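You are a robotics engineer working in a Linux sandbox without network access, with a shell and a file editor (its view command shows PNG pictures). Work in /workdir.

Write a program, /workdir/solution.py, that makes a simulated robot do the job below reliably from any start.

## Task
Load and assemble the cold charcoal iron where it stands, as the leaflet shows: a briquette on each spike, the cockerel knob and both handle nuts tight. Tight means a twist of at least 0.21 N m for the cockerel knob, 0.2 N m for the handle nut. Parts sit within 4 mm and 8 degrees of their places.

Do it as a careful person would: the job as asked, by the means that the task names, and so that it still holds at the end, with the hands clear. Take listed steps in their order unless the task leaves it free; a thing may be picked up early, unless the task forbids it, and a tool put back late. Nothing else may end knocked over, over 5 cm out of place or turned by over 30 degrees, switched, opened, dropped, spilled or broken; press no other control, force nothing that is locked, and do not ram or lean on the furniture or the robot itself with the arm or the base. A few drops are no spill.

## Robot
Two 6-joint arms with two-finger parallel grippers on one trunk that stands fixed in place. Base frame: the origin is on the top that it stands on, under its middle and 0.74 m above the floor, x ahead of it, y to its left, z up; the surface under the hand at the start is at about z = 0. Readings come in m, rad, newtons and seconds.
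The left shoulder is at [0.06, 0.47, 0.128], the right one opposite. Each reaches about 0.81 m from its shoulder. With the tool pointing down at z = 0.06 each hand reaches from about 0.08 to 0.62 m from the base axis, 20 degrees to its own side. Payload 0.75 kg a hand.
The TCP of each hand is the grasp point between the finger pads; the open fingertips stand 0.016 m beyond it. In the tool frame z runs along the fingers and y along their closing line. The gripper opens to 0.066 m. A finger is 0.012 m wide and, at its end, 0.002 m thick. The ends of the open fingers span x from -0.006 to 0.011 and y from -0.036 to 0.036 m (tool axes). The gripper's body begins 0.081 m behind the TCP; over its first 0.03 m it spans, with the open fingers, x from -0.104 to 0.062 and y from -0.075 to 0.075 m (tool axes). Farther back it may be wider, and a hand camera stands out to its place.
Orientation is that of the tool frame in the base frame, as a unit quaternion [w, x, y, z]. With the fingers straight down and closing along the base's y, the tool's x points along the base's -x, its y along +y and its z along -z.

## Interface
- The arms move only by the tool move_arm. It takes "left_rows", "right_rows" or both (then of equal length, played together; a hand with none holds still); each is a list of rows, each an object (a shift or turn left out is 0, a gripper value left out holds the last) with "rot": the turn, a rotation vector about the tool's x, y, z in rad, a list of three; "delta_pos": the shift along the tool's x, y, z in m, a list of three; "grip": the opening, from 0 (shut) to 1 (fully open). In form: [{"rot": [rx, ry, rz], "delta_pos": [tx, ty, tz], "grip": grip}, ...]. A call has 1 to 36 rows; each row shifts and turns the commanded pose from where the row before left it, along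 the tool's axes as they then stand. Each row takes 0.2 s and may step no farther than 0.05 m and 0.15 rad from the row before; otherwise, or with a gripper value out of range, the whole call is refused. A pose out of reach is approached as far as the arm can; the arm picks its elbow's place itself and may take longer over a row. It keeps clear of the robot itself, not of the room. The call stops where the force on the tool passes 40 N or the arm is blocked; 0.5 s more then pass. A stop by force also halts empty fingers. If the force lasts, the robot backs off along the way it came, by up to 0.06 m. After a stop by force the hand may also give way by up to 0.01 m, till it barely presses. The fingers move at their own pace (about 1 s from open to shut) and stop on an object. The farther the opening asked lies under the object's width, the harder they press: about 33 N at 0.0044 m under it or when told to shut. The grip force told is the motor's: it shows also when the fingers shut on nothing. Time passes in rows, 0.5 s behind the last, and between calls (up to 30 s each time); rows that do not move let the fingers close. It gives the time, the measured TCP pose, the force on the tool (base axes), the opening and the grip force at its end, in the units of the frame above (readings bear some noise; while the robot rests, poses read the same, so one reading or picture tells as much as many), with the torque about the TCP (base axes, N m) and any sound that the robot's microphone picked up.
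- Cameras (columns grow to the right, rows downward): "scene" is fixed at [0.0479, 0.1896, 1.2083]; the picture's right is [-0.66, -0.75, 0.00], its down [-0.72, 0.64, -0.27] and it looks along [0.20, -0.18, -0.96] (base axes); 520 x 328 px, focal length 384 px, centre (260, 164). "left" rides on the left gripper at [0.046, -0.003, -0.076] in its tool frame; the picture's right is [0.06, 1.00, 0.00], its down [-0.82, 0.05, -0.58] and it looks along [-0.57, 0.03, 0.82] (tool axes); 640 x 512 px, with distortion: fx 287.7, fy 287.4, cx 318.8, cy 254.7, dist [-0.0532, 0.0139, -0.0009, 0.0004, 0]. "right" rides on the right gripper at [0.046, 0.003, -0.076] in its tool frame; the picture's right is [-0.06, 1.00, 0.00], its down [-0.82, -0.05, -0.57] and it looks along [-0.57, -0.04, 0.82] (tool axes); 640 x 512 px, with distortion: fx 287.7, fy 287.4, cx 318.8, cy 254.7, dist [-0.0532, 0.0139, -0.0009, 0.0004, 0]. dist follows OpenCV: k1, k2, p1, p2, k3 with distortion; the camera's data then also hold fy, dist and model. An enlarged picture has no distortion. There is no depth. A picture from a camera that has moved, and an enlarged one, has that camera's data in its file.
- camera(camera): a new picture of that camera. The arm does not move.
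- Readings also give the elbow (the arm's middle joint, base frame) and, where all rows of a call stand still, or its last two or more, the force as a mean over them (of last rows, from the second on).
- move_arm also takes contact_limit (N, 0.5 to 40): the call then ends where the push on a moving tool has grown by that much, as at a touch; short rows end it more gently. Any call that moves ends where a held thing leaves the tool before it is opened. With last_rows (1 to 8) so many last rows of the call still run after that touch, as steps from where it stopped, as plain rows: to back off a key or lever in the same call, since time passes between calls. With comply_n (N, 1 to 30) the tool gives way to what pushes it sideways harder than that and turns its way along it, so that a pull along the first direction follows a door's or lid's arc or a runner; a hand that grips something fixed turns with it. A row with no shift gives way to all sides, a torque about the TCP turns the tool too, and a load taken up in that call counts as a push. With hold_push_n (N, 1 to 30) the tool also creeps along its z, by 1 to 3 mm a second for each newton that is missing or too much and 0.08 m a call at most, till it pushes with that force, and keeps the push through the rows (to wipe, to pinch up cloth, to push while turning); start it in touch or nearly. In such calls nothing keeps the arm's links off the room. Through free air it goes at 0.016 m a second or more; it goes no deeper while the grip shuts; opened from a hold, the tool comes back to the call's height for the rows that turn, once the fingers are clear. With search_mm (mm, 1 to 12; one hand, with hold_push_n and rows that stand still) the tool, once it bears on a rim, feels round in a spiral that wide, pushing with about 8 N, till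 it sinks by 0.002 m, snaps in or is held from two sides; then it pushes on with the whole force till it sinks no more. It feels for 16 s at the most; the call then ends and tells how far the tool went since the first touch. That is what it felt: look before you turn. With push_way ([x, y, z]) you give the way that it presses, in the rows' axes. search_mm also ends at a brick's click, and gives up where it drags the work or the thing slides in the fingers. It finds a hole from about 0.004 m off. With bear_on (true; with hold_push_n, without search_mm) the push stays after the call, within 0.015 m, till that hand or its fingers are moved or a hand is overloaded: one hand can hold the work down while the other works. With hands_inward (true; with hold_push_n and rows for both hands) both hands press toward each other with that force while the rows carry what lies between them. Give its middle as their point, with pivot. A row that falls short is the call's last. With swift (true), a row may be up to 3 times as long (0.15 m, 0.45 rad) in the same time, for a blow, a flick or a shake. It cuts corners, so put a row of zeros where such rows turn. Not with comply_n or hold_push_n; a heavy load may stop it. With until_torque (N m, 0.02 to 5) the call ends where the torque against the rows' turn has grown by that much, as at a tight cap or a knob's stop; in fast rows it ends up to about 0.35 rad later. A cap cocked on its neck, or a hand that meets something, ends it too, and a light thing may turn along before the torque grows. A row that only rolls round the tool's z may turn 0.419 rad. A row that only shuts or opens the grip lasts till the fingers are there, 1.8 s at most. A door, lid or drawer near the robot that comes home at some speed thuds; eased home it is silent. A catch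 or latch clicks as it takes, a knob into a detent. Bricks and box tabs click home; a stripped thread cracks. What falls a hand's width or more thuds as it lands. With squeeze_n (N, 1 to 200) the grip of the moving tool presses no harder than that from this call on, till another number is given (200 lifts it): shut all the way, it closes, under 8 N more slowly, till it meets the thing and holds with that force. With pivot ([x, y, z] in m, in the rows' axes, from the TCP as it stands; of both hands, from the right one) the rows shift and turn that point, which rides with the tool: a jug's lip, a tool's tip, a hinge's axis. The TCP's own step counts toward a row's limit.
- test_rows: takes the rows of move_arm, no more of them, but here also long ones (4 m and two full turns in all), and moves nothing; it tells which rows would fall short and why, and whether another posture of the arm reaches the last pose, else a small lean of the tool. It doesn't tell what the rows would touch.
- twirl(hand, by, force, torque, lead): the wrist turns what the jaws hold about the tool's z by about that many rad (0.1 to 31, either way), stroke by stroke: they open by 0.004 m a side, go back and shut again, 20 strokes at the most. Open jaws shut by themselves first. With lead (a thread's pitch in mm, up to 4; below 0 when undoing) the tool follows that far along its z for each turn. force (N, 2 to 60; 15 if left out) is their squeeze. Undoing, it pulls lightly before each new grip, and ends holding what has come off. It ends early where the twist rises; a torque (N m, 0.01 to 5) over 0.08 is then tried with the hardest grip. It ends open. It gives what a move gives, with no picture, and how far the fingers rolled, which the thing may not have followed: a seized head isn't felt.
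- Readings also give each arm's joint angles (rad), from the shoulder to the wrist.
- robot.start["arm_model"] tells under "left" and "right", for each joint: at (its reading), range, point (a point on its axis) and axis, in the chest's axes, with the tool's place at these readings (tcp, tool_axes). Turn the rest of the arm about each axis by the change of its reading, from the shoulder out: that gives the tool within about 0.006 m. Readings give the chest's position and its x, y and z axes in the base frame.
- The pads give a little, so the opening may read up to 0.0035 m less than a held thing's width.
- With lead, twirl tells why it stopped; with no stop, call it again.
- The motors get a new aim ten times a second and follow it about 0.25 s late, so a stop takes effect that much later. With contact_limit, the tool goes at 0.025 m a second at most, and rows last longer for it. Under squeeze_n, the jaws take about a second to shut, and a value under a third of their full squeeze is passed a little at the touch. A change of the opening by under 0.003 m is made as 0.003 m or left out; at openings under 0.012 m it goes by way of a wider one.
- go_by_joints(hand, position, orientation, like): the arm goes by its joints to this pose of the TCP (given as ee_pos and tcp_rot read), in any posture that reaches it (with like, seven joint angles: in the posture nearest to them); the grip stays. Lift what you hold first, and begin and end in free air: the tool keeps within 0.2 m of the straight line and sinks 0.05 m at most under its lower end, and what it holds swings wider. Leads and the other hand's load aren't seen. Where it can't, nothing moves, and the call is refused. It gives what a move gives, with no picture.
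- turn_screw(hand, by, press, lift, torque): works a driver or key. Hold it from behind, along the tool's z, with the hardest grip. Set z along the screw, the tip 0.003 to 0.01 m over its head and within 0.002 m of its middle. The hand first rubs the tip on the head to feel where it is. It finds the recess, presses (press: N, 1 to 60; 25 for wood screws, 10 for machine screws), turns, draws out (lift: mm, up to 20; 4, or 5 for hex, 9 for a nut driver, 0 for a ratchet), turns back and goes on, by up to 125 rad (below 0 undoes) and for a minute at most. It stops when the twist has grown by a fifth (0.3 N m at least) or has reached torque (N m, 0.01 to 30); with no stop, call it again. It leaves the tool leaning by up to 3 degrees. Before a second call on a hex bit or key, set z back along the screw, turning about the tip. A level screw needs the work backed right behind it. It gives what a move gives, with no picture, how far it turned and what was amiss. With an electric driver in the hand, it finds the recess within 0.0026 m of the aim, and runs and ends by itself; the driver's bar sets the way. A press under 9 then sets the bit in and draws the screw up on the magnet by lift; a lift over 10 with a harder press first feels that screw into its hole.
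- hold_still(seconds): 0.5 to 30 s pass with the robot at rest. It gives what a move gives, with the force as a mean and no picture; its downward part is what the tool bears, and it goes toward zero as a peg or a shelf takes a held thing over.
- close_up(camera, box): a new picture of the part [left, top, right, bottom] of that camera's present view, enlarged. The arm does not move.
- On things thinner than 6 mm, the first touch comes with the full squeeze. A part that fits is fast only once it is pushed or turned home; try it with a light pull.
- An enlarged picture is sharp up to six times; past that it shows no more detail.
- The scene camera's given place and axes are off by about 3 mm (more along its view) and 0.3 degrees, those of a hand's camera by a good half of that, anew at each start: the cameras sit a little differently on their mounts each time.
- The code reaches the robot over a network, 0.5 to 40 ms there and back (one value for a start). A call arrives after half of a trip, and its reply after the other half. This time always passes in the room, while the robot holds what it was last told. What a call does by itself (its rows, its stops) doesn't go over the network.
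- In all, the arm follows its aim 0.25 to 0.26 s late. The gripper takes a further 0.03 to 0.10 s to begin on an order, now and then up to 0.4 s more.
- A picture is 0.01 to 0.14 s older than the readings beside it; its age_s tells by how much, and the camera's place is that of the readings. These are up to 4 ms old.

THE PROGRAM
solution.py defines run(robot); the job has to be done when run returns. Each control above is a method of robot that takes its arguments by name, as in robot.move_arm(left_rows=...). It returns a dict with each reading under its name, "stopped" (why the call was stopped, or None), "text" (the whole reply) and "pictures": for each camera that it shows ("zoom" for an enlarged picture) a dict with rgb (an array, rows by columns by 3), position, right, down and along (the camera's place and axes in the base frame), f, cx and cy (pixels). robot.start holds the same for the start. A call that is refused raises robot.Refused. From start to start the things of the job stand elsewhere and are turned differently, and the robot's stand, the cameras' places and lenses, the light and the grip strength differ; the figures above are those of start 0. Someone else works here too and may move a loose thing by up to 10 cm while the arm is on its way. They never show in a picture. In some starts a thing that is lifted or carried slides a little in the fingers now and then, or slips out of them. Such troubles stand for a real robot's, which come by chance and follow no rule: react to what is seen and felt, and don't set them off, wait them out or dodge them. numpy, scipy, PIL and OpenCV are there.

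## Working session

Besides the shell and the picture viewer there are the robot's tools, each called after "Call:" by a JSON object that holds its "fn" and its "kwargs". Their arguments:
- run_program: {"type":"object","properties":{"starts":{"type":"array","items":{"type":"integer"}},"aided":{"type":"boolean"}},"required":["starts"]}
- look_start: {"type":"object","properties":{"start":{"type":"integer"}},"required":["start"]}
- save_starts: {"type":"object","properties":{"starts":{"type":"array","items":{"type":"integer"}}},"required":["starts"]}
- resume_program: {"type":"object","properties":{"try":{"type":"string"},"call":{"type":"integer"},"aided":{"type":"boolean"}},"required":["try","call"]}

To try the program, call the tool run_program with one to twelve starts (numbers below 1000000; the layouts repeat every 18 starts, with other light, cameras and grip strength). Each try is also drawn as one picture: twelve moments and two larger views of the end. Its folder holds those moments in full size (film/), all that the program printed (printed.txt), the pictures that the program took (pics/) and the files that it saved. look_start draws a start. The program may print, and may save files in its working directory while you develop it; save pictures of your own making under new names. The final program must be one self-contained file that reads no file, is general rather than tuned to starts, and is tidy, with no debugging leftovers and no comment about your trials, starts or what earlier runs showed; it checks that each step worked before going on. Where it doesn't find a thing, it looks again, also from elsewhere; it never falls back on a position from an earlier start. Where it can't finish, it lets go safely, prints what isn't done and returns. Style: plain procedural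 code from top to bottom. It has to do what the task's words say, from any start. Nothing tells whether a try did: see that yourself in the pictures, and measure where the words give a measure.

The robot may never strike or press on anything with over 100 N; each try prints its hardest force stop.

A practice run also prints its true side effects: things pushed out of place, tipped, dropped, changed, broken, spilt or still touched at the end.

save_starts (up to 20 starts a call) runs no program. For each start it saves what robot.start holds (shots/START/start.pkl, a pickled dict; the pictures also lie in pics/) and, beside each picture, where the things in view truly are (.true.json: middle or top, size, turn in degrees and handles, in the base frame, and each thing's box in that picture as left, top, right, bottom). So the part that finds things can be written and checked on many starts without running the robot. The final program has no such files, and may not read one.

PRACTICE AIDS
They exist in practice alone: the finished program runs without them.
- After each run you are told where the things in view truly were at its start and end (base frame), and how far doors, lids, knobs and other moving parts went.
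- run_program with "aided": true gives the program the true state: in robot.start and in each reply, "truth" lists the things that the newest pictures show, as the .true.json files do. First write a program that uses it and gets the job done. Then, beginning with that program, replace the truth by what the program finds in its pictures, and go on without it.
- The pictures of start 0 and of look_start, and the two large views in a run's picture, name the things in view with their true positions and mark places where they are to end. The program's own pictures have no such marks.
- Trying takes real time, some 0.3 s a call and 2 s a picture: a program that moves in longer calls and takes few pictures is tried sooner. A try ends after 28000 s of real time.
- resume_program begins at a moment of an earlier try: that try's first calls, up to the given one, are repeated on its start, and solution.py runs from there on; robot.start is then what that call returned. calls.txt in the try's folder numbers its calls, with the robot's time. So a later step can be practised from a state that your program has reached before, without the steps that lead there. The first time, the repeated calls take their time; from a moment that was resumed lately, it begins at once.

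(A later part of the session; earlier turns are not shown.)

```bash
cd /workdir && ls && wc -l src/*.py solution.py && cat src/90_main.py && cat src/88_recover.py
```

```text
build.sh
dev
pics
runs
shots
solution.py
src
start0
tmp
    87 src/10_base.py
   216 src/20_shapes.py
   175 src/30_arm.py
   146 src/40_vision.py
    88 src/42_search.py
    59 src/45_calib.py
    85 src/50_moves.py
   107 src/60_survey.py
   162 src/62_find.py
   211 src/70_plan.py
   264 src/80_handle.py
   113 src/85_screw.py
    94 src/88_recover.py
   121 src/90_main.py
  1998 solution.py
  3926 total


# ---------------------------------------------------------------- the job

def make_step(name, shape, place, depth, guide, torque=0.0):
    """A part's seat in the body's frame, how far above it the part first meets what guides it, and its twist."""
    return Record(name=name, shape=shape, seat=pose(np.array(place, float) * MM), depth=depth * MM, guide=guide,
                  torque=torque, twist=0.0, part=None)


def make_steps():
    lid_top, ends = RIM_HEIGHT + LID_TOP, list(zip(("rear", "front"), RODS))
    return ([make_step("grate", GRATE, (0.7, 0, FLOOR_HEIGHT), 54, BODY)]
            + [make_step(f"briquette {index + 1}", BRIQUETTE, (*spike, FLOOR_HEIGHT + GRATE_TOP + 21), 19, GRATE)
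               for index, spike in enumerate(SPIKES)]
            + [make_step("lid", LID, (0, 0, RIM_HEIGHT), 15, BODY),
               make_step("cockerel knob", KNOB, (*STUD, lid_top + 8), 12, BODY, 0.21)]
            + [make_step(end + " post", POST, (*rod, lid_top + 27.5), 92, LID) for end, rod in ends]
            + [make_step("handle", HANDLE, (0, 0, lid_top + 65), 37, LID)]
            + [make_step(end + " nut", NUT, (*rod, lid_top + 83), 17, LID, 0.2) for end, rod in ends])


def is_done(step):
    return step.part is not None and (not step.torque or step.twist > step.torque + 0.015)


def advance(step):
    """Make one move towards a step's end."""
    if step.part:
        screw_again(step)
        return
    for part in loose(step.shape):
        if not step.torque and sits(part, seat_of(step)):
            step.part, part.placed = part, True
            return
    move = next_move(step)
    NOTE("move", move)
    hand, part = move.hand, move.part
    if not take(move):
        return
    if not move.final:
        put_down(move)
        return
    seat = insert(move, step)
    if step.torque:
        part.frame = tool_now(hand) @ S.arm[hand].load.frame
        step.part, part.placed, S.arm[hand].load = part, True, None
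        screw_down(hand, step, seat)
        return
    let_go(hand, move.grip.width + 7 * MM)
    if not check_seat(hand, part, seat):
        raise Trouble("the " + part.shape.name + " does not sit right")
    step.part, part.placed = part, True


def do_step(step):
    """Move after move till the step is done. After any trouble, get clear and look at the table again."""
    troubles = 0
    for _ in range(20):
        try:
            advance(step)
        except Trouble as trouble:
            print(f"{step.name}: {trouble}")
            NOTE("TROUBLE", str(trouble))
            troubles += 1
            if troubles > 5:
                break
            look_again(get_clear(next(hand for hand in HANDS if S.busy[hand])))
        if is_done(step):
            return
    raise Trouble("the " + step.name + " could not be fitted")


def review(steps):
    """Look the iron over from two sides. Gives those of these steps whose parts are not in their places."""
    pictures = [picture for hand, tool in views_around(S.body.frame[:3, 3], 2) for picture in pictures_from(hand, tool)]
    find_iron(pictures)
    amiss = []
    for step in steps:
        part = step.part
        seen = fit(part.shape, part.frame, views_of(part, pictures), spread(2, (2, 2, 5)), in_view(part))
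        NOTE("review", step.name, change_to(seat_of(step), seen.frame)[:3], "%.2f" % seen.support, seen.length)
        if seen.length > 3 * part.shape.radius and (seen.support < 0.6 or not sits(seen, seat_of(step))):
            part.frame = seen.frame
            amiss.append(step)
    return amiss


def assemble():
    survey()
    if any(missing(shape) for shape, _ in STOCK):
        look_again(None)
    filling = [step for step in S.steps if step.shape is BRIQUETTE]
    for step in S.steps:
        for other in review(filling) if step.shape is LID else ():
            other.part.placed, other.part = False, None
            do_step(other)
        do_step(step)
        SAVE(step)
    for step in review([step for step in S.steps if step.shape not in (GRATE, BRIQUETTE)]):
        step.part = None


def run(robot):
    begin(robot)
    S.steps = make_steps()
    try:
        assemble()
    except (Trouble, robot.Refused) as trouble:
        print("Giving up:", trouble)
    for hand in [hand for hand in HANDS if S.busy[hand] and S.landmarks]:
        try:
            get_clear(hand)
            park(hand)
        except (Trouble, robot.Refused) as trouble:
            print(f"The {hand} hand stays where it is:", trouble)
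    undone = [step.name for step in S.steps if not is_done(step)]
    print("Not done: " + ", ".join(undone) if undone else "The iron is loaded and assembled.")
    for step in S.steps:
        if step.twist:
            print(f"{step.name}: tightened with {step.twist:.2f} N m")


# ---------------------------------------------------------------- when something is not as expected

def pictures_from(hand, tool):
    """A wide picture and enlarged ones from this pose; none if the arm cannot get there."""
    try:
        use(hand)
        travel(hand, tool, FULL_OPENING)
    except Trouble:
        return []
    return [look(hand)] + details(hand)


def views_around(place, count):
    """Hands and poses that look at a place from above, from different sides."""
    views = sorted(((strain(hand, tool, 0) + 2 * (not S.busy[hand]), yaw, hand, tool) for hand in HANDS
                    for yaw in range(-90, 91, 30) for pitch in (-10, 10, 25)
                    for tool in [viewpoint(np.r_[place[:2], 0.02], yaw * DEG, pitch * DEG, 0, 0.3)]), key=lambda view: view[0])
    chosen = []
    for cost, yaw, hand, tool in views:
        if cost < np.inf and len(chosen) < count and all(abs(yaw - other[0]) > 45 for other in chosen) and is_free(hand, tool):
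            chosen.append((yaw, hand, tool))
    return [(hand, tool) for _, hand, tool in chosen]


def find_iron(pictures):
    """Fit the iron anew, and search for it if it has been moved. Tells whether it was seen."""
    face = iron_face()
    views, others = views_of(face, pictures), [item for item in iron_things() if item is not face]
    held = [thing(arm.load.shape, tool_now(hand) @ arm.load.frame) for hand, arm in S.arm.items() if arm.load]
    doubt = spread((10, 10, 0.3), (0.1, 0.1, 5))
    best = fit(face.shape, face.frame, views, doubt, others + held, 4 * MM)
    for picture in [picture for picture in pictures if best.support < 0.8 and picture.f < 1.2 * S.arm[picture.hand].lens["f"]]:
        guesses = [thing(face.shape, face.frame @ spin(EZ, yaw * DEG)) for yaw in range(-45, 46, 5)]
        for seen in search(guesses, picture, camera_of(picture), 0.12, held, 3 * MM)[:3]:
            for reach in (8 * MM, 3 * MM):
                moved = [thing(item.shape, seen.frame @ inverse(face.frame) @ item.frame) for item in others]
                seen = fit(face.shape, seen.frame, views_of(seen, pictures), doubt, moved + held, reach)
            best = max(best, seen, key=merit)
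    NOTE("iron", change_to(face.frame, best.frame), "%.2f" % best.support, best.length)
    if best.support > 0.8 and best.length > 0.3:
        move_iron(best.frame @ inverse(face.frame))
    return best.support > 0.8 and best.length > 0.3


def confirm(pictures):
    """Forget the loose parts that these pictures do not show where they were."""
    for part in [part for part in S.parts if not part.placed]:
        seen = fit(part.shape, part.frame, views_of(part, pictures), spread(3, 5), in_view(part))
        if seen.support < 0.7 and seen.length > 3 * part.shape.radius:
            NOTE("forget", part, part.frame[:3, 3], "%.2f" % seen.support)
            forget(part)


def look_again(place):
    """Bring what is known of the table up to date: look around a place, if one is given,
    then at all of it from other sides."""
    rounds = [[] if place is None else views_around(place, 2)] + [[(hand, tool_pose(spot, yaw * DEG, pitch * DEG)) for hand in HANDS
                                          for spot, pitch in OVERVIEWS[hand]] for yaw in (20, -35, 50)]
    for index, views in enumerate(rounds):
        pictures = [picture for hand, tool in views for picture in pictures_from(hand, tool)]
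        if index or pictures and norm(place[:2] - S.body.frame[:2, 3]) < 0.15:
            S.iron_in_doubt = not find_iron(pictures) and S.iron_in_doubt
        confirm(pictures)
        for least_support in (0.84, 0.77)[:index + 1]:
            detect(pictures, least_support)
        NOTE("looked", index, str([(shape.name, missing(shape)) for shape, _ in STOCK if missing(shape)]))
        if not S.iron_in_doubt and not any(missing(shape) for shape, _ in STOCK):
            return


def get_clear(hand):
    """Bring a hand up into free air, empty. What it holds is set down where it was taken. Gives where that part may be."""
    arm, load = S.arm[hand], S.arm[hand].load
    place = tool_now(hand)[:3, 3]
    if load:
        follow(hand, [arm.joints], rest=5)
        if arm.width < 4 * MM:
            arm.load = None
    elif arm.width < STROKE_OPENING - 2 * MM and any(part.placed and norm(part.frame[:3, 3] - place) < 0.03 for part in S.parts):
        set_grip(hand, arm.width + 7 * MM)
    bottom = min(lowest(item) for item in hand_things(tool_now(hand), arm.width, arm.load))
    if bottom < iron_top() + 5 * MM:
        rise(hand, iron_top() + 15 * MM - bottom)
    if arm.load:
        tool = shifted(load.taken_at, EZ * max(ground_at(load.taken_at[:3, 3]) - lowest(thing(load.shape, load.taken_at @ load.frame)), 0))
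        travel(hand, shifted(tool, EZ * HOVER))
        move_straight(hand, tool, 0.004, touching=True)
        let_go(hand, arm.width + 8 * MM)
        place = tool[:3, 3]
    if load:
        forget(load.part)
    return place
```

Call:
{"fn": "run_program", "kwargs": {"starts": [0,1,2]}}

```text
start 0: the program crashed; ended at 110 s after 57 calls; force stops 0; side effects: none; picture: runs/022_start0/film.png
truly, at the start (base frame, m): fire grate middle [0.255, 0.219, 0.033], turned 61.0 degrees; charcoal briquette middle [0.25, -0.225, 0.029], turned -90.0 degrees; charcoal briquette middle [0.211, -0.377, 0.029], turned -133.0 degrees; charcoal briquette middle [0.128, -0.284, 0.021], turned -117.0 degrees; charcoal briquette middle [0.31, -0.225, 0.029], turned -90.0 degrees; charcoal briquette middle [0.298, -0.336, 0.029], turned -107.0 degrees; charcoal briquette middle [0.182, -0.267, 0.012], turned 52.0 degrees; iron lid middle [0.422, 0.177, 0.056], turned -90.0 degrees; handle post middle [0.5, -0.042, 0.036], turned -136.0 degrees; handle post middle [0.409, -0.045, 0.036], turned -70.0 degrees; wooden handle middle [0.515, -0.385, 0.017], turned -25.0 degrees; cockerel knob middle [0.447, -0.095, 0.018], turned 104.0 degrees; handle nut middle [0.435, -0.202, 0.016], turned -15.0 degrees; handle nut middle [0.382, -0.303, 0.016], turned -136.0 degrees; teal t-shirt middle [0.389, 0.459, 0.036], its own corners (two of the hem, then the upper outer ends) [[0.385, 0.538, 0.005], [0.393, 0.466, 0.005], [0.291, 0.41, 0.005], [0.466, 0.514, 0.005]], the middle of its top edge [0.366, 0.375, 0.009], 21% lying open; washing tray middle [0.38, 0.462, 0.03], turned -90.0 degrees
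truly, at the end (base frame, m): fire grate middle [0.255, 0.219, 0.033], turned 61.0 degrees; charcoal briquette middle [0.25, -0.225, 0.029], turned -90.0 degrees; charcoal briquette middle [0.211, -0.377, 0.029], turned -133.0 degrees; charcoal briquette middle [0.128, -0.284, 0.021], turned -117.0 degrees; charcoal briquette middle [0.31, -0.225, 0.029], turned -90.0 degrees; charcoal briquette middle [0.298, -0.336, 0.029], turned -107.0 degrees; charcoal briquette middle [0.182, -0.267, 0.012], turned 52.0 degrees; iron lid middle [0.422, 0.177, 0.056], turned -90.0 degrees; handle post middle [0.5, -0.042, 0.036], turned -136.0 degrees; handle post middle [0.409, -0.045, 0.036], turned -70.0 degrees; wooden handle middle [0.515, -0.385, 0.017], turned -25.0 degrees; cockerel knob middle [0.447, -0.095, 0.018], turned 104.0 degrees; handle nut middle [0.435, -0.202, 0.016], turned -15.0 degrees; handle nut middle [0.382, -0.303, 0.016], turned -136.0 degrees; charcoal iron body middle [0.325, -0.058, 0.049], turned -90.0 degrees; beige work board middle [0.36, -0.05, 0.011], turned -90.0 degrees
Traceback (most recent call last):
  File "solution.py", line 1997, in run
    try: _run(Proxy(robot))
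         ~~~~^^^^^^^^^^^^^^
  File "solution.py", line 1915, in run
    assemble()
    ~~~~~~~~^^
  File "solution.py", line 1897, in assemble
    survey()
    ~~~~~~^^
  File "solution.py", line 1986, in survey
    _survey(); save('s'); detail('missing',[(s.name,missing(s)) for s,_ in STOCK if missing(s)])
    ~~~~~~~^^
  File "solution.py", line 1112, in survey
    calibrate_arm(hand)
    ~~~~~~~~~~~~~^^^^^^
  File "solution.py", line 952, in calibrate_arm
    travel(hand, tool)
    ~~~~~~^^^^^^^^^^^^
  File "solution.py", line 832, in travel
    if follow(hand, best_path, grip=width, rest=1)["stopped"]:
       ~~~~~~^^^^^^^^^^^^^^^^^^^^^^^^^^^^^^^^^^^^^
  File "solution.py", line 1979, in follow
    arm=S.arm[hand]; a=arm.joints.copy(); l=arm.lead.copy(); r=_follow(hand,path,touching,**k)
                                                               ~~~~~~~^^^^^^^^^^^^^^^^^^^^^^^^
  File "solution.py", line 407, in follow
    pieces = int(max(norm(step[:3, 3]) / 0.049, norm(turn_of(step)) / 0.149)) + 1
                                                     ~~~~~~~^^^^^^
  File "solution.py", line 32, in turn_of
    return Rotation.from_matrix(matrix[:3, :3]).as_rotvec()
           ~~~~~~~~~~~~~~~~~~~~^^^^^^^^^^^^^^^^
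  File "scipy/spatial/transform/_rotation.pyx", line 1143, in scipy.spatial.transform._rotation.Rotation.from_matrix
ValueError: Non-positive determinant (left-handed or null coordinate frame) in rotation matrix 0: [[ 10432.6  11499.5  -8848. ]
 [ 13469.   14846.5 -11423.2]
 [ -8645.4  -9529.5   7332.3]].

start 1: the program ran to its end; ended at 1582 s after 1012 calls; force stops 1, the hardest at 40 N; side effects: none; picture: runs/022_start1/film.png
truly, at the start (base frame, m): fire grate middle [0.24, 0.187, 0.033], turned -107.0 degrees; charcoal briquette middle [0.25, -0.225, 0.029], turned -90.0 degrees; charcoal briquette middle [0.146, -0.295, 0.021], turned 136.0 degrees; charcoal briquette middle [0.22, -0.331, 0.029], turned -7.0 degrees; charcoal briquette middle [0.31, -0.225, 0.029], turned -90.0 degrees; charcoal briquette middle [0.314, -0.394, 0.029], turned 105.0 degrees; charcoal briquette middle [0.263, -0.39, 0.029], turned -35.0 degrees; iron lid middle [0.432, 0.211, 0.056], turned -90.0 degrees; handle post middle [0.495, -0.11, 0.036], turned -65.0 degrees; handle post middle [0.449, -0.247, 0.036], turned -105.0 degrees; wooden handle middle [0.372, -0.341, 0.018], turned 92.0 degrees; cockerel knob middle [0.488, -0.008, 0.018], turned -114.0 degrees; handle nut middle [0.467, -0.159, 0.016], turned -93.0 degrees; handle nut middle [0.475, -0.389, 0.016], turned 77.0 degrees; charcoal iron body middle [0.325, -0.058, 0.049], turned -90.0 degrees; beige work board middle [0.36, -0.05, 0.011], turned -90.0 degrees
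truly, at the end (base frame, m): fire grate middle [0.328, -0.044, 0.045], turned -91.0 degrees; charcoal briquette middle [0.352, -0.031, 0.05], turned -151.0 degrees; charcoal briquette middle [0.305, -0.03, 0.05], turned -151.0 degrees; iron lid middle [0.327, -0.062, 0.122], turned -91.0 degrees; handle post middle [0.326, -0.102, 0.104], turned -72.0 degrees; handle post middle [0.328, 0.014, 0.104], turned -89.0 degrees; wooden handle middle [0.326, -0.045, 0.142], turned 89.0 degrees; cockerel knob middle [0.326, -0.151, 0.099], turned -138.0 degrees; handle nut middle [0.328, 0.014, 0.16], turned -123.0 degrees; handle nut middle [0.326, -0.102, 0.16], turned 11.0 degrees; teal t-shirt middle [0.389, 0.459, 0.036], its own corners (two of the hem, then the upper outer ends) [[0.385, 0.538, 0.005], [0.393, 0.466, 0.005], [0.291, 0.41, 0.005], [0.466, 0.514, 0.005]], the middle of its top edge [0.366, 0.375, 0.009], 21% lying open; washing tray middle [0.38, 0.462, 0.03], turned -90.0 degrees; leaflet middle [0.443, 0.832, 0.453], turned -90.0 degrees
grate: the grate has slid too far in the fingers
grate: the grate has slid too far in the fingers
rear nut: the arm was stopped: stopped in row 3 (left hand): the force on the tool passed its limit at 40 N (the readings are from after the stop); the commanded pose is now the measured one
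The iron is loaded and assembled.
cockerel knob: tightened with 0.31 N m
rear nut: tightened with 0.32 N m
front nut: tightened with 0.32 N m

start 2: the program ran to its end; ended at 1560 s after 953 calls; force stops 0; side effects: none; picture: runs/022_start2/film.png
truly, at the start (base frame, m): fire grate middle [0.22, 0.224, 0.032], turned 45.0 degrees; charcoal briquette middle [0.165, -0.24, 0.012], turned 70.0 degrees; charcoal briquette middle [0.314, -0.366, 0.029], turned -170.0 degrees; charcoal briquette middle [0.146, -0.32, 0.021], turned -160.0 degrees; charcoal briquette middle [0.346, -0.416, 0.029], turned -99.0 degrees; charcoal briquette middle [0.256, -0.4, 0.029], turned 85.0 degrees; charcoal briquette middle [0.232, -0.327, 0.029], turned -11.0 degrees; iron lid middle [0.422, 0.177, 0.056], turned -90.0 degrees; handle post middle [0.407, -0.028, 0.036], turned -32.0 degrees; handle post middle [0.496, -0.171, 0.036], turned 29.0 degrees; wooden handle middle [0.385, -0.285, 0.018], turned -90.0 degrees; cockerel knob middle [0.495, -0.004, 0.018], turned -90.0 degrees; handle nut middle [0.429, -0.157, 0.016], turned -53.0 degrees; handle nut middle [0.439, -0.383, 0.016], turned -60.0 degrees; charcoal iron body middle [0.325, -0.059, 0.049], turned -90.0 degrees; beige work board middle [0.36, -0.05, 0.011], turned -90.0 degrees
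truly, at the end (base frame, m): fire grate middle [0.326, -0.041, 0.045], turned -90.0 degrees; charcoal briquette middle [0.348, -0.03, 0.05], turned 150.0 degrees; charcoal briquette middle [0.348, 0.013, 0.05], turned 150.0 degrees; iron lid middle [0.328, -0.059, 0.121], turned -90.0 degrees; handle post middle [0.328, -0.098, 0.104], turned 7.0 degrees; handle post middle [0.328, 0.018, 0.104], turned 44.0 degrees; wooden handle middle [0.327, -0.041, 0.142], turned -90.0 degrees; cockerel knob middle [0.326, -0.148, 0.099], turned -116.0 degrees; handle nut middle [0.328, -0.098, 0.16], turned 173.0 degrees; handle nut middle [0.328, 0.018, 0.16], turned 23.0 degrees; teal t-shirt middle [0.389, 0.459, 0.036], its own corners (two of the hem, then the upper outer ends) [[0.385, 0.538, 0.005], [0.393, 0.466, 0.005], [0.291, 0.41, 0.005], [0.466, 0.514, 0.005]], the middle of its top edge [0.366, 0.375, 0.009], 21% lying open; washing tray middle [0.38, 0.462, 0.03], turned -90.0 degrees
lid: the arm was stopped on its way
The iron is loaded and assembled.
cockerel knob: tightened with 0.27 N m
rear nut: tightened with 0.33 N m
front nut: tightened with 0.26 N m
```

```bash
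cd /workdir && cat src/10_base.py src/30_arm.py src/50_moves.py
```

```text
"""Load and assemble the charcoal iron: grate, briquettes, lid, knob, posts, handle, nuts."""
import math
from types import SimpleNamespace as Record

import cv2
import numpy as np
from scipy import linalg, ndimage
from scipy.spatial import ConvexHull
from scipy.spatial.transform import Rotation

MM = 0.001
DEG = np.pi / 180
EX, EY, EZ = np.eye(3)
ORIGIN = np.eye(4)
HANDS = ("right", "left")
S = Record()  # all that the program knows during one run


class Trouble(Exception):
    """A step did not go as planned."""


# ---------------------------------------------------------------- poses

def turn(vector):
    """The rotation matrix of a rotation vector."""
    return cv2.Rodrigues(np.array(vector, float))[0]


def turn_of(matrix):
    """The rotation vector of a rotation matrix."""
    return Rotation.from_matrix(matrix[:3, :3]).as_rotvec()


def pose(place=(0, 0, 0), rotation=np.eye(3)):
    result = ORIGIN.copy()
    result[:3, :3], result[:3, 3] = rotation, place
    return result


def spin(axis, angle):
    return pose(rotation=turn(axis * angle))


def inverse(frame):
    return pose(-frame[:3, :3].T @ frame[:3, 3], frame[:3, :3].T)


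def carry(frame, points):
    return points @ frame[:3, :3].T + frame[:3, 3]


def nudged(frame, change):
    """The pose shifted by change[:3] and turned about its own origin by change[3:]."""
    return pose(frame[:3, 3] + change[:3], turn(change[3:]) @ frame[:3, :3])


def change_to(start, end):
    return np.r_[end[:3, 3] - start[:3, 3], turn_of(end[:3, :3] @ start[:3, :3].T)]


def shifted(frame, shift):
    return pose(frame[:3, 3] + shift, frame[:3, :3])


def norm(vectors):
    return np.sqrt(np.square(vectors).sum(-1))


def unit(vectors):
    return vectors / (norm(vectors)[..., None] + 1e-12)


def angle_between(one, other):
    return np.arccos(np.clip(unit(one) @ unit(other), -1, 1))


def spread(shift, rotation):
    """The covariance of a pose from its deviations in mm and degrees."""
    return np.diag(np.r_[np.ones(3) * shift * MM, np.ones(3) * rotation * DEG] ** 2)


def tool_pose(place, yaw=0.0, pitch=0.0, roll=0.0):
    """Fingers down; a pitch above 0 swings them towards the hand camera's side."""
    return pose(place, turn(EZ * yaw) @ np.diag([-1.0, 1, -1]) @ turn(EY * pitch) @ turn(EX * roll))


# ---------------------------------------------------------------- the arms

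SIDE = {"right": 1, "left": -1}
UPPER_ARM, UPPER_ARM_LEAN, FOREARM, WRIST_TO_TCP = 0.30585, 0.19595, 0.3, 0.2
JOINT_LOW = np.array([-1.5, -1.6, 0.34, -2.6, 0.3, -2.95])
JOINT_HIGH = np.array([1.9, 1.17, 2.9, 2.6, 2.14, 2.95])
FULL_OPENING = 0.066


def shoulder(hand):
    return np.array([0.06, -0.47 * SIDE[hand], 0.128])


def forward(hand, joints):
    """The tool's pose at these joint angles, for an arm without errors."""
    side = SIDE[hand]
    heading, lean, pitch = turn(EZ * side * joints[0]), joints[1] + UPPER_ARM_LEAN, joints[1] + joints[2]
    wrist = heading @ [UPPER_ARM * np.sin(lean) + FOREARM * np.sin(pitch), 0,
                       UPPER_ARM * np.cos(lean) + FOREARM * np.cos(pitch)]
    axes = heading @ turn(EY * pitch) @ turn(EZ * side * joints[3]) @ turn(EY * joints[4]) @ turn(EZ * side * joints[5])
    return pose(shoulder(hand) + wrist + WRIST_TO_TCP * axes[:, 2], axes)


def backward(hand, tool):
    """The joint angles for a tool pose (elbow up), for an arm without errors."""
    side = SIDE[hand]
    wrist = tool[:3, 3] - WRIST_TO_TCP * tool[:3, 2] - shoulder(hand)
    heading, reach = math.atan2(wrist[1], wrist[0]), math.hypot(*wrist)
    bend = math.acos(min((reach ** 2 - UPPER_ARM ** 2 - FOREARM ** 2) / (2 * UPPER_ARM * FOREARM), 1))
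    lean = math.acos(wrist[2] / reach) - math.atan2(FOREARM * math.sin(bend), UPPER_ARM + FOREARM * math.cos(bend))
    rest = (turn(EZ * heading) @ turn(EY * (lean + bend))).T @ tool[:3, :3]
    return np.array([side * heading, lean - UPPER_ARM_LEAN, bend + UPPER_ARM_LEAN,
                     side * math.atan2(rest[1, 2], rest[0, 2]), math.atan2(math.hypot(*rest[:2, 2]), rest[2, 2]),
                     side * math.atan2(rest[2, 1], -rest[2, 0])])


def true_tool(hand, joints, errors=None):
    """Where the tool truly is at these joint readings. The errors are joint offsets, then those
    of the arm's seat, then those of the camera's mount."""
    errors = S.arm[hand].errors if errors is None else errors
    return nudged(pose(shoulder(hand)), errors[6:12]) @ pose(-shoulder(hand)) @ forward(hand, joints + errors[:6])


def joints_for(hand, tool):
    """The joint readings at which the tool truly has this pose."""
    errors = S.arm[hand].errors
    back = turn(-errors[9:12])
    return backward(hand, pose(shoulder(hand) - back @ (shoulder(hand) + errors[6:9]), back) @ tool) - errors[:6]


def in_range(joints):
    return bool(np.all(joints > JOINT_LOW) and np.all(joints < JOINT_HIGH))


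def tool_now(hand):
    return true_tool(hand, S.arm[hand].joints)


def slack(joints):
    """How far the aim of each joint lies from where it rests: the middle (sag) and the half
    width (friction) of that band."""
    elbow_load = 3.67 * np.sin(joints[1] + joints[2]) + 0.7 * np.sin(joints[1] + joints[2] + joints[4])
    load = 5.8 * np.sin(joints[1] + UPPER_ARM_LEAN) + elbow_load
    return (np.array([0, -4.8 * (load - 3.1), -2.5 * elbow_load, 0, 0, 0]) * MM,
            np.array([2.1, 3.5 + 1.5 * abs(load), 6.3, 2.3, 2.8, 2.3]) * MM)


def read_pose(reply, hand):
    return pose(reply[hand + "_ee_pos"], Rotation.from_quat(np.roll(reply[hand + "_tcp_rot"], -1)).as_matrix())


def read_joints(reply, hand):
    """The joint angles, refined by the finer reading of the tool's place."""
    joints = np.delete(reply[hand + "_joint angles"], 2)
    place = forward(hand, joints)[:3, 3]
    slopes = np.array([forward(hand, joints + 1e-5 * axis)[:3, 3] - place for axis in np.eye(6)]) / 1e-5
    return joints + slopes @ np.linalg.solve(slopes.T @ slopes + 0.02 * np.eye(3), reply[hand + "_ee_pos"] - place)


def take_reading(hand, reply, aim=None, touching=False):
    """Note a reply. Without an aim the robot has chosen its own, near where the tool is."""
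    arm = S.arm[hand]
    arm.joints, arm.width = read_joints(reply, hand), reply[hand + "_width"]
    sag, friction = slack(arm.joints)
    if aim is None:
        arm.lead, arm.push = np.zeros(6), np.zeros(6)
    else:
        arm.lead = aim - arm.joints - sag if touching else np.clip(aim - arm.joints - sag, -friction, friction)
    return reply


def follow(hand, path, touching=False, grip=None, rest=0, **options):
    """Drive through a list of joint readings, one row each. The aim of a joint is led by its friction
    while it is to move, so that the joint itself keeps to the path."""
    arm = S.arm[hand]
    joints, lead, rows = arm.joints, arm.lead, []
    last = forward(hand, joints + slack(joints)[0] + lead)
    for target in path:
        sag, friction = slack(target)
        moving = np.abs(target - joints) > 1e-9
        lead = np.clip(lead + np.where(moving, 4 * (target - joints), -arm.push), -friction, friction)
        joints, aim, arm.push = target, target + sag + lead, lead * moving
        step = inverse(last) @ forward(hand, aim)
        pieces = int(max(norm(step[:3, 3]) / 0.049, norm(turn_of(step)) / 0.149)) + 1
        rows += [{"delta_pos": (turn(-turn_of(step) * piece / pieces) @ step[:3, 3] / pieces).tolist(),
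                  "rot": (turn_of(step) / pieces).tolist()} for piece in range(pieces)]
        last = last @ step
    if grip is not None:
        rows[0]["grip"] = float(np.clip(grip / FULL_OPENING, 0, 1))
    rows += [{}] * rest
    for first in range(0, len(rows), 36):
        reply = S.robot.move_arm(**{hand + "_rows": rows[first:first + 36]}, **options)
        if reply["stopped"]:
            return take_reading(hand, reply)
    return take_reading(hand, reply, aim, touching)


def line(hand, start, end, step):
    """The joint readings along a straight line between two true poses, without the first."""
    change = change_to(start, end)
    count = int(max(norm(change[:3]) / step, norm(change[3:]) / (3 * step))) + 1
    return [joints_for(hand, nudged(start, change * (index + 1) / count)) for index in range(count)]


def sweep(hand, start, end):
    """The joint readings of an even joint move, without the first."""
    change = np.abs(end - start)
    count = int(max(change @ [0.55, 0.55, 0.4, 0.2, 0.2, 0] / 0.05, change[5] / 0.135, change[3:5].max() / 0.1)) + 1
    return [start + (end - start) * (index + 1) / count for index in range(count)]


def move_straight(hand, target, step=0.012, **options):
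    return follow(hand, line(hand, tool_now(hand), target, step), **options)


def swung(hand, joints, point, height):
    """The joint readings with a point of the tool brought to a height by the shoulder alone."""
    for _ in range(3):
        place = carry(true_tool(hand, joints), point)
        joints = joints + np.eye(6)[1] * (place[2] - height) / norm((place - shoulder(hand))[:2])
    return joints


def settle(hand, target, point=(0, 0, 0), lever=0.0, tolerance=0.45 * MM, rise=1.5 * MM, tries=8, above=0.0):
    """Bring a point of the tool, and all within a lever's length of it, to where the target pose has it, or so
    far above that the shoulder alone will lower it there. The heavy joints move in jerks, so the last
    millimetres sideways are left to the waist and the wrist."""
    arm, point = S.arm[hand], np.array(point, float)
    wanted = carry(target, point)
    for attempt in range(tries + 1):
        joints = swung(hand, arm.joints, point, wanted[2]) if above else arm.joints
        tool = true_tool(hand, joints)
        miss, twist = wanted - carry(tool, point), change_to(tool, target)[3:]
        miss[2] = wanted[2] + above - carry(tool_now(hand), point)[2]
        coarse = abs(miss[2]) > rise or norm(miss[:2]) > 3 * MM or norm(twist) > 1.5 * DEG
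        if attempt == tries or not coarse and max(norm(miss[:2]), abs(twist[2]) * lever) < tolerance:
            return miss
        if coarse:
            goal = swung(hand, joints_for(hand, target), point, wanted[2] + above)
        else:
            light = np.eye(6)[[0, 3, 4, 5]]
            moved = [true_tool(hand, joints + 1e-4 * axis) for axis in light]
            effect = np.array([np.r_[(carry(one, point) - carry(tool, point))[:2], 0.02 * change_to(tool, one)[3:]]
                               for one in moved]).T / 1e-4
            goal = arm.joints + np.linalg.lstsq(effect, np.r_[miss[:2], 0, 0, 0.02 * twist[2]], rcond=None)[0] @ light
        follow(hand, [goal])


def set_grip(hand, width, **options):
    arm = S.arm[hand]
    aim = arm.joints + slack(arm.joints)[0] + arm.lead
    reply = S.robot.move_arm(**{hand + "_rows": [{"grip": float(np.clip(width / FULL_OPENING, 0, 1))}]}, **options)
    return take_reading(hand, reply, aim, touching=True)




# ---------------------------------------------------------------- moving about

def hand_things(tool, width, load=None):
    """The gripper at this pose, with what it holds (whose frame is given in the tool's)."""
    return fingers(tool, width) + [thing(PALM, tool)] + ([thing(load.shape, tool @ load.frame)] if load else [])


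def obstacles(*left_out):
    return [item for item in S.fixtures + S.parts if item.frame is not None and not any(item is one for one in left_out)]


def raised(hand, joints, height):
    """The joint readings with the tool brought up to a height, and drawn in as far as that needs."""
    tool = true_tool(hand, joints)
    inwards = unit((shoulder(hand) - tool[:3, 3]) * [1, 1, 0])
    for pull in np.arange(0, 0.2, 0.01):
        higher = joints_for(hand, shifted(tool, max(height - tool[2, 3], 0) * EZ + pull * inwards))
        if higher[2] > JOINT_LOW[2] + 0.2 or height <= tool[2, 3]:
            break
    return np.clip(higher, JOINT_LOW, JOINT_HIGH)


def ways(hand, start, goal):
    """Lists of stops between two joint readings, the most direct first."""
    far = norm(true_tool(hand, start)[:2, 3] - true_tool(hand, goal)[:2, 3]) > 0.08
    heights = (0, 0.06, 0.1, 0.13, 0.17, 0.21, 0.25, 0.3)[3 * far:]
    for height in heights:
        yield [start, raised(hand, start, height), raised(hand, goal, height), goal]
    middle = joints_for(hand, tool_pose((0.3, -0.2 * SIDE[hand], 0.26)))
    for height in heights[::2]:
        up, over = raised(hand, start, height), raised(hand, goal, height)
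        yield [start, up, np.r_[middle[:5], up[5]], np.r_[middle[:5], over[5]], over, goal]


def travel(hand, target, width=None):
    """Go to a pose in free air, by the lowest way that stays well clear of everything."""
    arm, goal = S.arm[hand], joints_for(hand, target)
    others = obstacles(arm.load and arm.load.part)
    if not in_range(goal):
        raise Trouble("a pose is out of reach")

    def room(joints):
        return gap(hand_things(true_tool(hand, joints), max(arm.width, width or 0), arm.load), others, 25 * MM)

    wanted = min(room(arm.joints), room(goal)) - 2 * MM
    best, best_path = min(wanted, 5 * MM) - 1e-6, None
    for stops in ways(hand, arm.joints, goal):
        path = [joints for start, end in zip(stops, stops[1:]) if norm(end - start) > 1e-6
                for joints in sweep(hand, start, end)] or [goal]
        least = wanted
        for one, other in zip([arm.joints] + path, path):
            least = min(least, room(other), room((one + other) / 2)) if least > best else least
        if least > best:
            best, best_path = least, path
        if best >= wanted:
            break
    if best_path is None:
        raise Trouble("no free way for the arm")
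    if follow(hand, best_path, grip=width, rest=1)["stopped"]:
        raise Trouble("the arm was stopped on its way")


def use(hand):
    """Give the middle of the table to this hand."""
    for other in HANDS:
        if other != hand and S.busy[other]:
            park(other)
    S.busy[hand] = True


def park(hand):
    travel(hand, tool_pose((0.3, -0.42 * SIDE[hand], 0.3)))
    S.busy[hand] = False


def viewpoint(point, yaw, pitch, roll, distance):
    """A tool pose whose camera sees the point past the fingers, from this distance."""
    tool = tool_pose((0, 0, 0), yaw, pitch, roll)
    return shifted(tool, point - carry(tool, np.array([0.046, 0, -0.076]) + distance * unit(np.array([-0.22, 0, 1]))))


def is_free(hand, tool, width=FULL_OPENING, room=25 * MM):
    return in_range(joints_for(hand, tool)) and gap(hand_things(tool, width), obstacles(), room) >= room
```

```bash
cd /workdir && tail -20 runs/022_start0/detail.txt; echo ----; grep -n "TROUBLE\|review\|looked\|forget\|iron" runs/022_start1/detail.txt | cut -c1-200; tail -1 runs/022_start1/detail.txt; echo ----; grep -n "TROUBLE\|review\|looked\|forget\|iron" runs/022_start2/detail.txt | cut -c1-200; tail -1 runs/022_start2/detail.txt; cat dev/xlib.py dev/xf.py build.sh
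```

```text
[57] real 101 s, cpu 7 s
----
16:[122] TROUBLE the grate has slid too far in the fingers
19:[138] looked 0 []
33:[180] TROUBLE the grate has slid too far in the fingers
36:[196] looked 0 []
107:[389] iron [ 0.  -0.1  0.1 -0.  -0.   0. ] 0.99 1789.5
108:[389] review briquette 1 [-0.1  0.5  0.1] 0.97 350.0
109:[389] review briquette 2 [ 0.8  0.5 -0.1] 0.96 355.9
110:[389] review briquette 3 [-0.2 -0.1 -0.1] 0.99 294.0
111:[389] review briquette 4 [ 0.3 -1.4 -0.2] 0.98 314.1
112:[389] review briquette 5 [ 0.6 -0.4 -0. ] 0.99 284.2
113:[389] review briquette 6 [-1.2 -1.7 -0.1] 0.97 316.9
226:[868] TROUBLE the arm was stopped: stopped in row 3 (left hand): the force on the tool passed its limit at 40 N (the readings are from after the stop); the commanded pose is now the measured one
229:[880] iron [ 1.4 -3.7 -0.2  0.  -0.1 -0.4] 0.90 979.1
230:[880] looked 0 []
262:[1011] iron [-0.1  0.  -0.1 -0.1  0.1  0.1] 0.93 685.6
263:[1011] review lid [-0.1 -0.9  0.5] 0.93 676.2
264:[1011] review cockerel knob [-0.3  0.2  0.1] 0.94 511.5
265:[1011] review rear post [ 0.4  0.1 -0.2] 0.95 78.7
266:[1011] review front post [-0.5  0.   0.1] 0.97 100.7
267:[1011] review handle [-0.5 -0.9 -0.1] 0.95 717.9
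268:[1011] review rear nut [-0.6 -2.4  1.5] 0.92 191.7
269:[1011] review front nut [ 0.2  0.2 -0.2] 0.89 287.2
[1012] real 3081 s, cpu 61 s
----
80:[273] iron [ 0.2 -0.2 -0.3 -0.   0.  -0. ] 0.97 1855.0
81:[273] review briquette 1 [-0.4  1.  -0.3] 0.98 354.5
82:[273] review briquette 2 [-1.  -0.9 -0.2] 0.96 354.1
83:[273] review briquette 3 [-0.6 -1.2 -0.2] 0.98 291.6
84:[273] review briquette 4 [-0.7 -2.1 -0.2] 0.98 313.0
85:[273] review briquette 5 [-0.7 -1.9 -0.1] 0.98 279.4
86:[273] review briquette 6 [ 0.9  0.8 -0.1] 0.97 297.6
92:[287] TROUBLE the arm was stopped on its way
95:[298] looked 0 []
237:[952] iron [ 0.3  0.3 -0.6 -0.1 -0.  -0. ] 0.83 719.9
238:[952] review lid [ 1.8 -0.5  1.1] 0.82 732.0
239:[952] review cockerel knob [ 0.3  0.7 -0. ] 0.94 419.3
240:[952] review rear post [ 0.8  1.2 -1.6] 0.92 73.9
241:[952] review front post [ 0.2  1.1 -1. ] 0.95 78.3
242:[952] review handle [-0.2 -0.  -2. ] 0.95 748.6
243:[952] review rear nut [ 0.4  0.2 -1.4] 0.89 254.7
244:[952] review front nut [-0.5  0.1  0.6] 0.90 213.1
[953] real 3440 s, cpu 134 s


import pickle, time, os
np.set_printoptions(precision=1, suppress=True, linewidth=200)
LOG=[]; CALLS=[0]; TAG=['']
SHAPES={s.name:s for s in (BODY,GRATE,LID,BRIQUETTE,POST,HANDLE,NUT,KNOB,BOARD,LEAFLET,TRUNK,FINGER,PALM)}
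class Pk(pickle.Pickler):
    def persistent_id(self,o):
        if type(o) is Record and SHAPES.get(getattr(o,'name',None)) is o: return o.name
class Upk(pickle.Unpickler):
    def persistent_load(self,n): return SHAPES[n]
def dump():
    with open('log.pkl','wb') as f: Pk(f).dump(LOG)
def DEBUG(*a): pass
def dm(c): return np.r_[c[:3]*1000,c[3:]/DEG]
def say(*a): print('[%d]'%CALLS[0],*a)
def detail(*a):
    with open('detail.txt','a') as f: print('[%d]'%CALLS[0],*a,file=f)
def NOTE(kind,*a):
    if kind in('inspect','load','guide','placed'):
        t,seen,prior,p=a; hand=p.hand
        ok,jp=cv2.imencode('.jpg',p.image,[1,93])
        tool=true_tool(hand,p.joints); ref=inverse(tool) if kind=='load' else ORIGIN
        skip=[getattr(t,'part',t)]; ld=S.arm[hand].load
        oth=[thing(o.shape,ref@o.frame) for o in in_view(*skip,ld and ld.part)]+([thing(ld.shape,tool@ld.frame)] if ld and kind=='guide' else [])
        LOG.append(dict(tag=kind,call=CALLS[0],picture=Record(**{**vars(p),'image':jp}),camera=ref@camera_of(p),mount=camera_on(hand,ORIGIN),seen=thing(t.shape,seen.frame),prior=prior,support=seen.support,others=oth))
        detail(kind,t.shape.name,dm(change_to(prior,seen.frame)),'sup %.2f len %.0f'%(seen.support,seen.length*1000))
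    elif kind=='move':
        m=a[0]; detail('MOVE',m.part.shape.name,m.hand,'pitch',m.grip.pitch,'cost %.1f'%m.cost,(m.part.frame[:3,3]*1000).round(),'tilt %.0f'%(angle_between(m.part.frame[:3,2],EZ)/DEG),'FINAL' if m.final else '-> %s tilt %.0f'%((m.goal[:2,3]*1000).round(),angle_between(m.goal[:3,2],EZ)/DEG))
    else:
        detail(kind,*[dm(x) if getattr(x,'shape',0)==(6,) else x*1000 if isinstance(x,np.ndarray) else round(x*1000,1) if isinstance(x,float) else x.shape.name if isinstance(x,Record) else x for x in a])
class Proxy:
    def __init__(s,r): s._r=r; s.start=r.start; s.Refused=r.Refused
    def __getattr__(s,n):
        def call(*a,**k):
            CALLS[0]+=1; r=getattr(s._r,n)(*a,**k)
            if r.get('stopped'): detail('STOPPED',n,r['stopped'])
            if n=='twirl': detail('twirl',k,r['text'][:r['text'].find('left_ee_pos')][-400:])
            if r.get('sound'): detail('SOUND',r['sound'])
            return r
        return call
def save(name):
    with open('ck_%s.pkl'%name,'wb') as f: Pk(f).dump((CALLS[0],{k:v for k,v in vars(S).items() if k!='robot'}))
    detail('checkpoint',name)
def resume(robot,path):
    CALLS[0],st=Upk(open(path,'rb')).load()
    for k,v in st.items(): setattr(S,k,v)
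    S.robot=Proxy(robot)
_follow=follow
def follow(hand,path,touching=False,**k):
    arm=S.arm[hand]; a=arm.joints.copy(); l=arm.lead.copy(); r=_follow(hand,path,touching,**k)
    LOG.append(dict(tag='follow',call=CALLS[0],hand=hand,start=a,lead=l,path=np.array(path),end=arm.joints.copy(),touching=touching,load=arm.load and arm.load.shape.name,stopped=r['stopped'],force=r[hand+'_wrist_force']))
    return r
_run=run; T0=[0]
def SAVE(step): save([s is step for s in S.steps].index(True))
_survey=survey
def survey():
    _survey(); save('s'); detail('missing',[(s.name,missing(s)) for s,_ in STOCK if missing(s)])
_pf=pictures_from
def pictures_from(hand,tool):
    P=_pf(hand,tool)
    for p in P: LOG.append(dict(tag='view',call=CALLS[0],picture=Record(**{**vars(p),'image':cv2.imencode('.jpg',p.image,[1,93])[1]})))
    return P
_la=look_again
def look_again(place):
    save('l%d'%CALLS[0]); detail('look again at',None if place is None else place*1000); _la(place)
def run(robot):
    t=time.time()
    try: _run(Proxy(robot))
    finally: dump(); detail('real %.0f s, cpu %.0f s'%(time.time()-t,time.process_time()))
#!/bin/bash
# build.sh [experiment]: concatenates the sources (and an experiment that overrides run) into solution.py
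cd /workdir
cat src/*.py > dev/sol.py
if [ -n "$1" ]; then cat dev/sol.py dev/xlib.py "$@" > solution.py; else cp dev/sol.py solution.py; fi
python -c "import ast;ast.parse(open('/workdir/solution.py').read())" && wc -l solution.py
```

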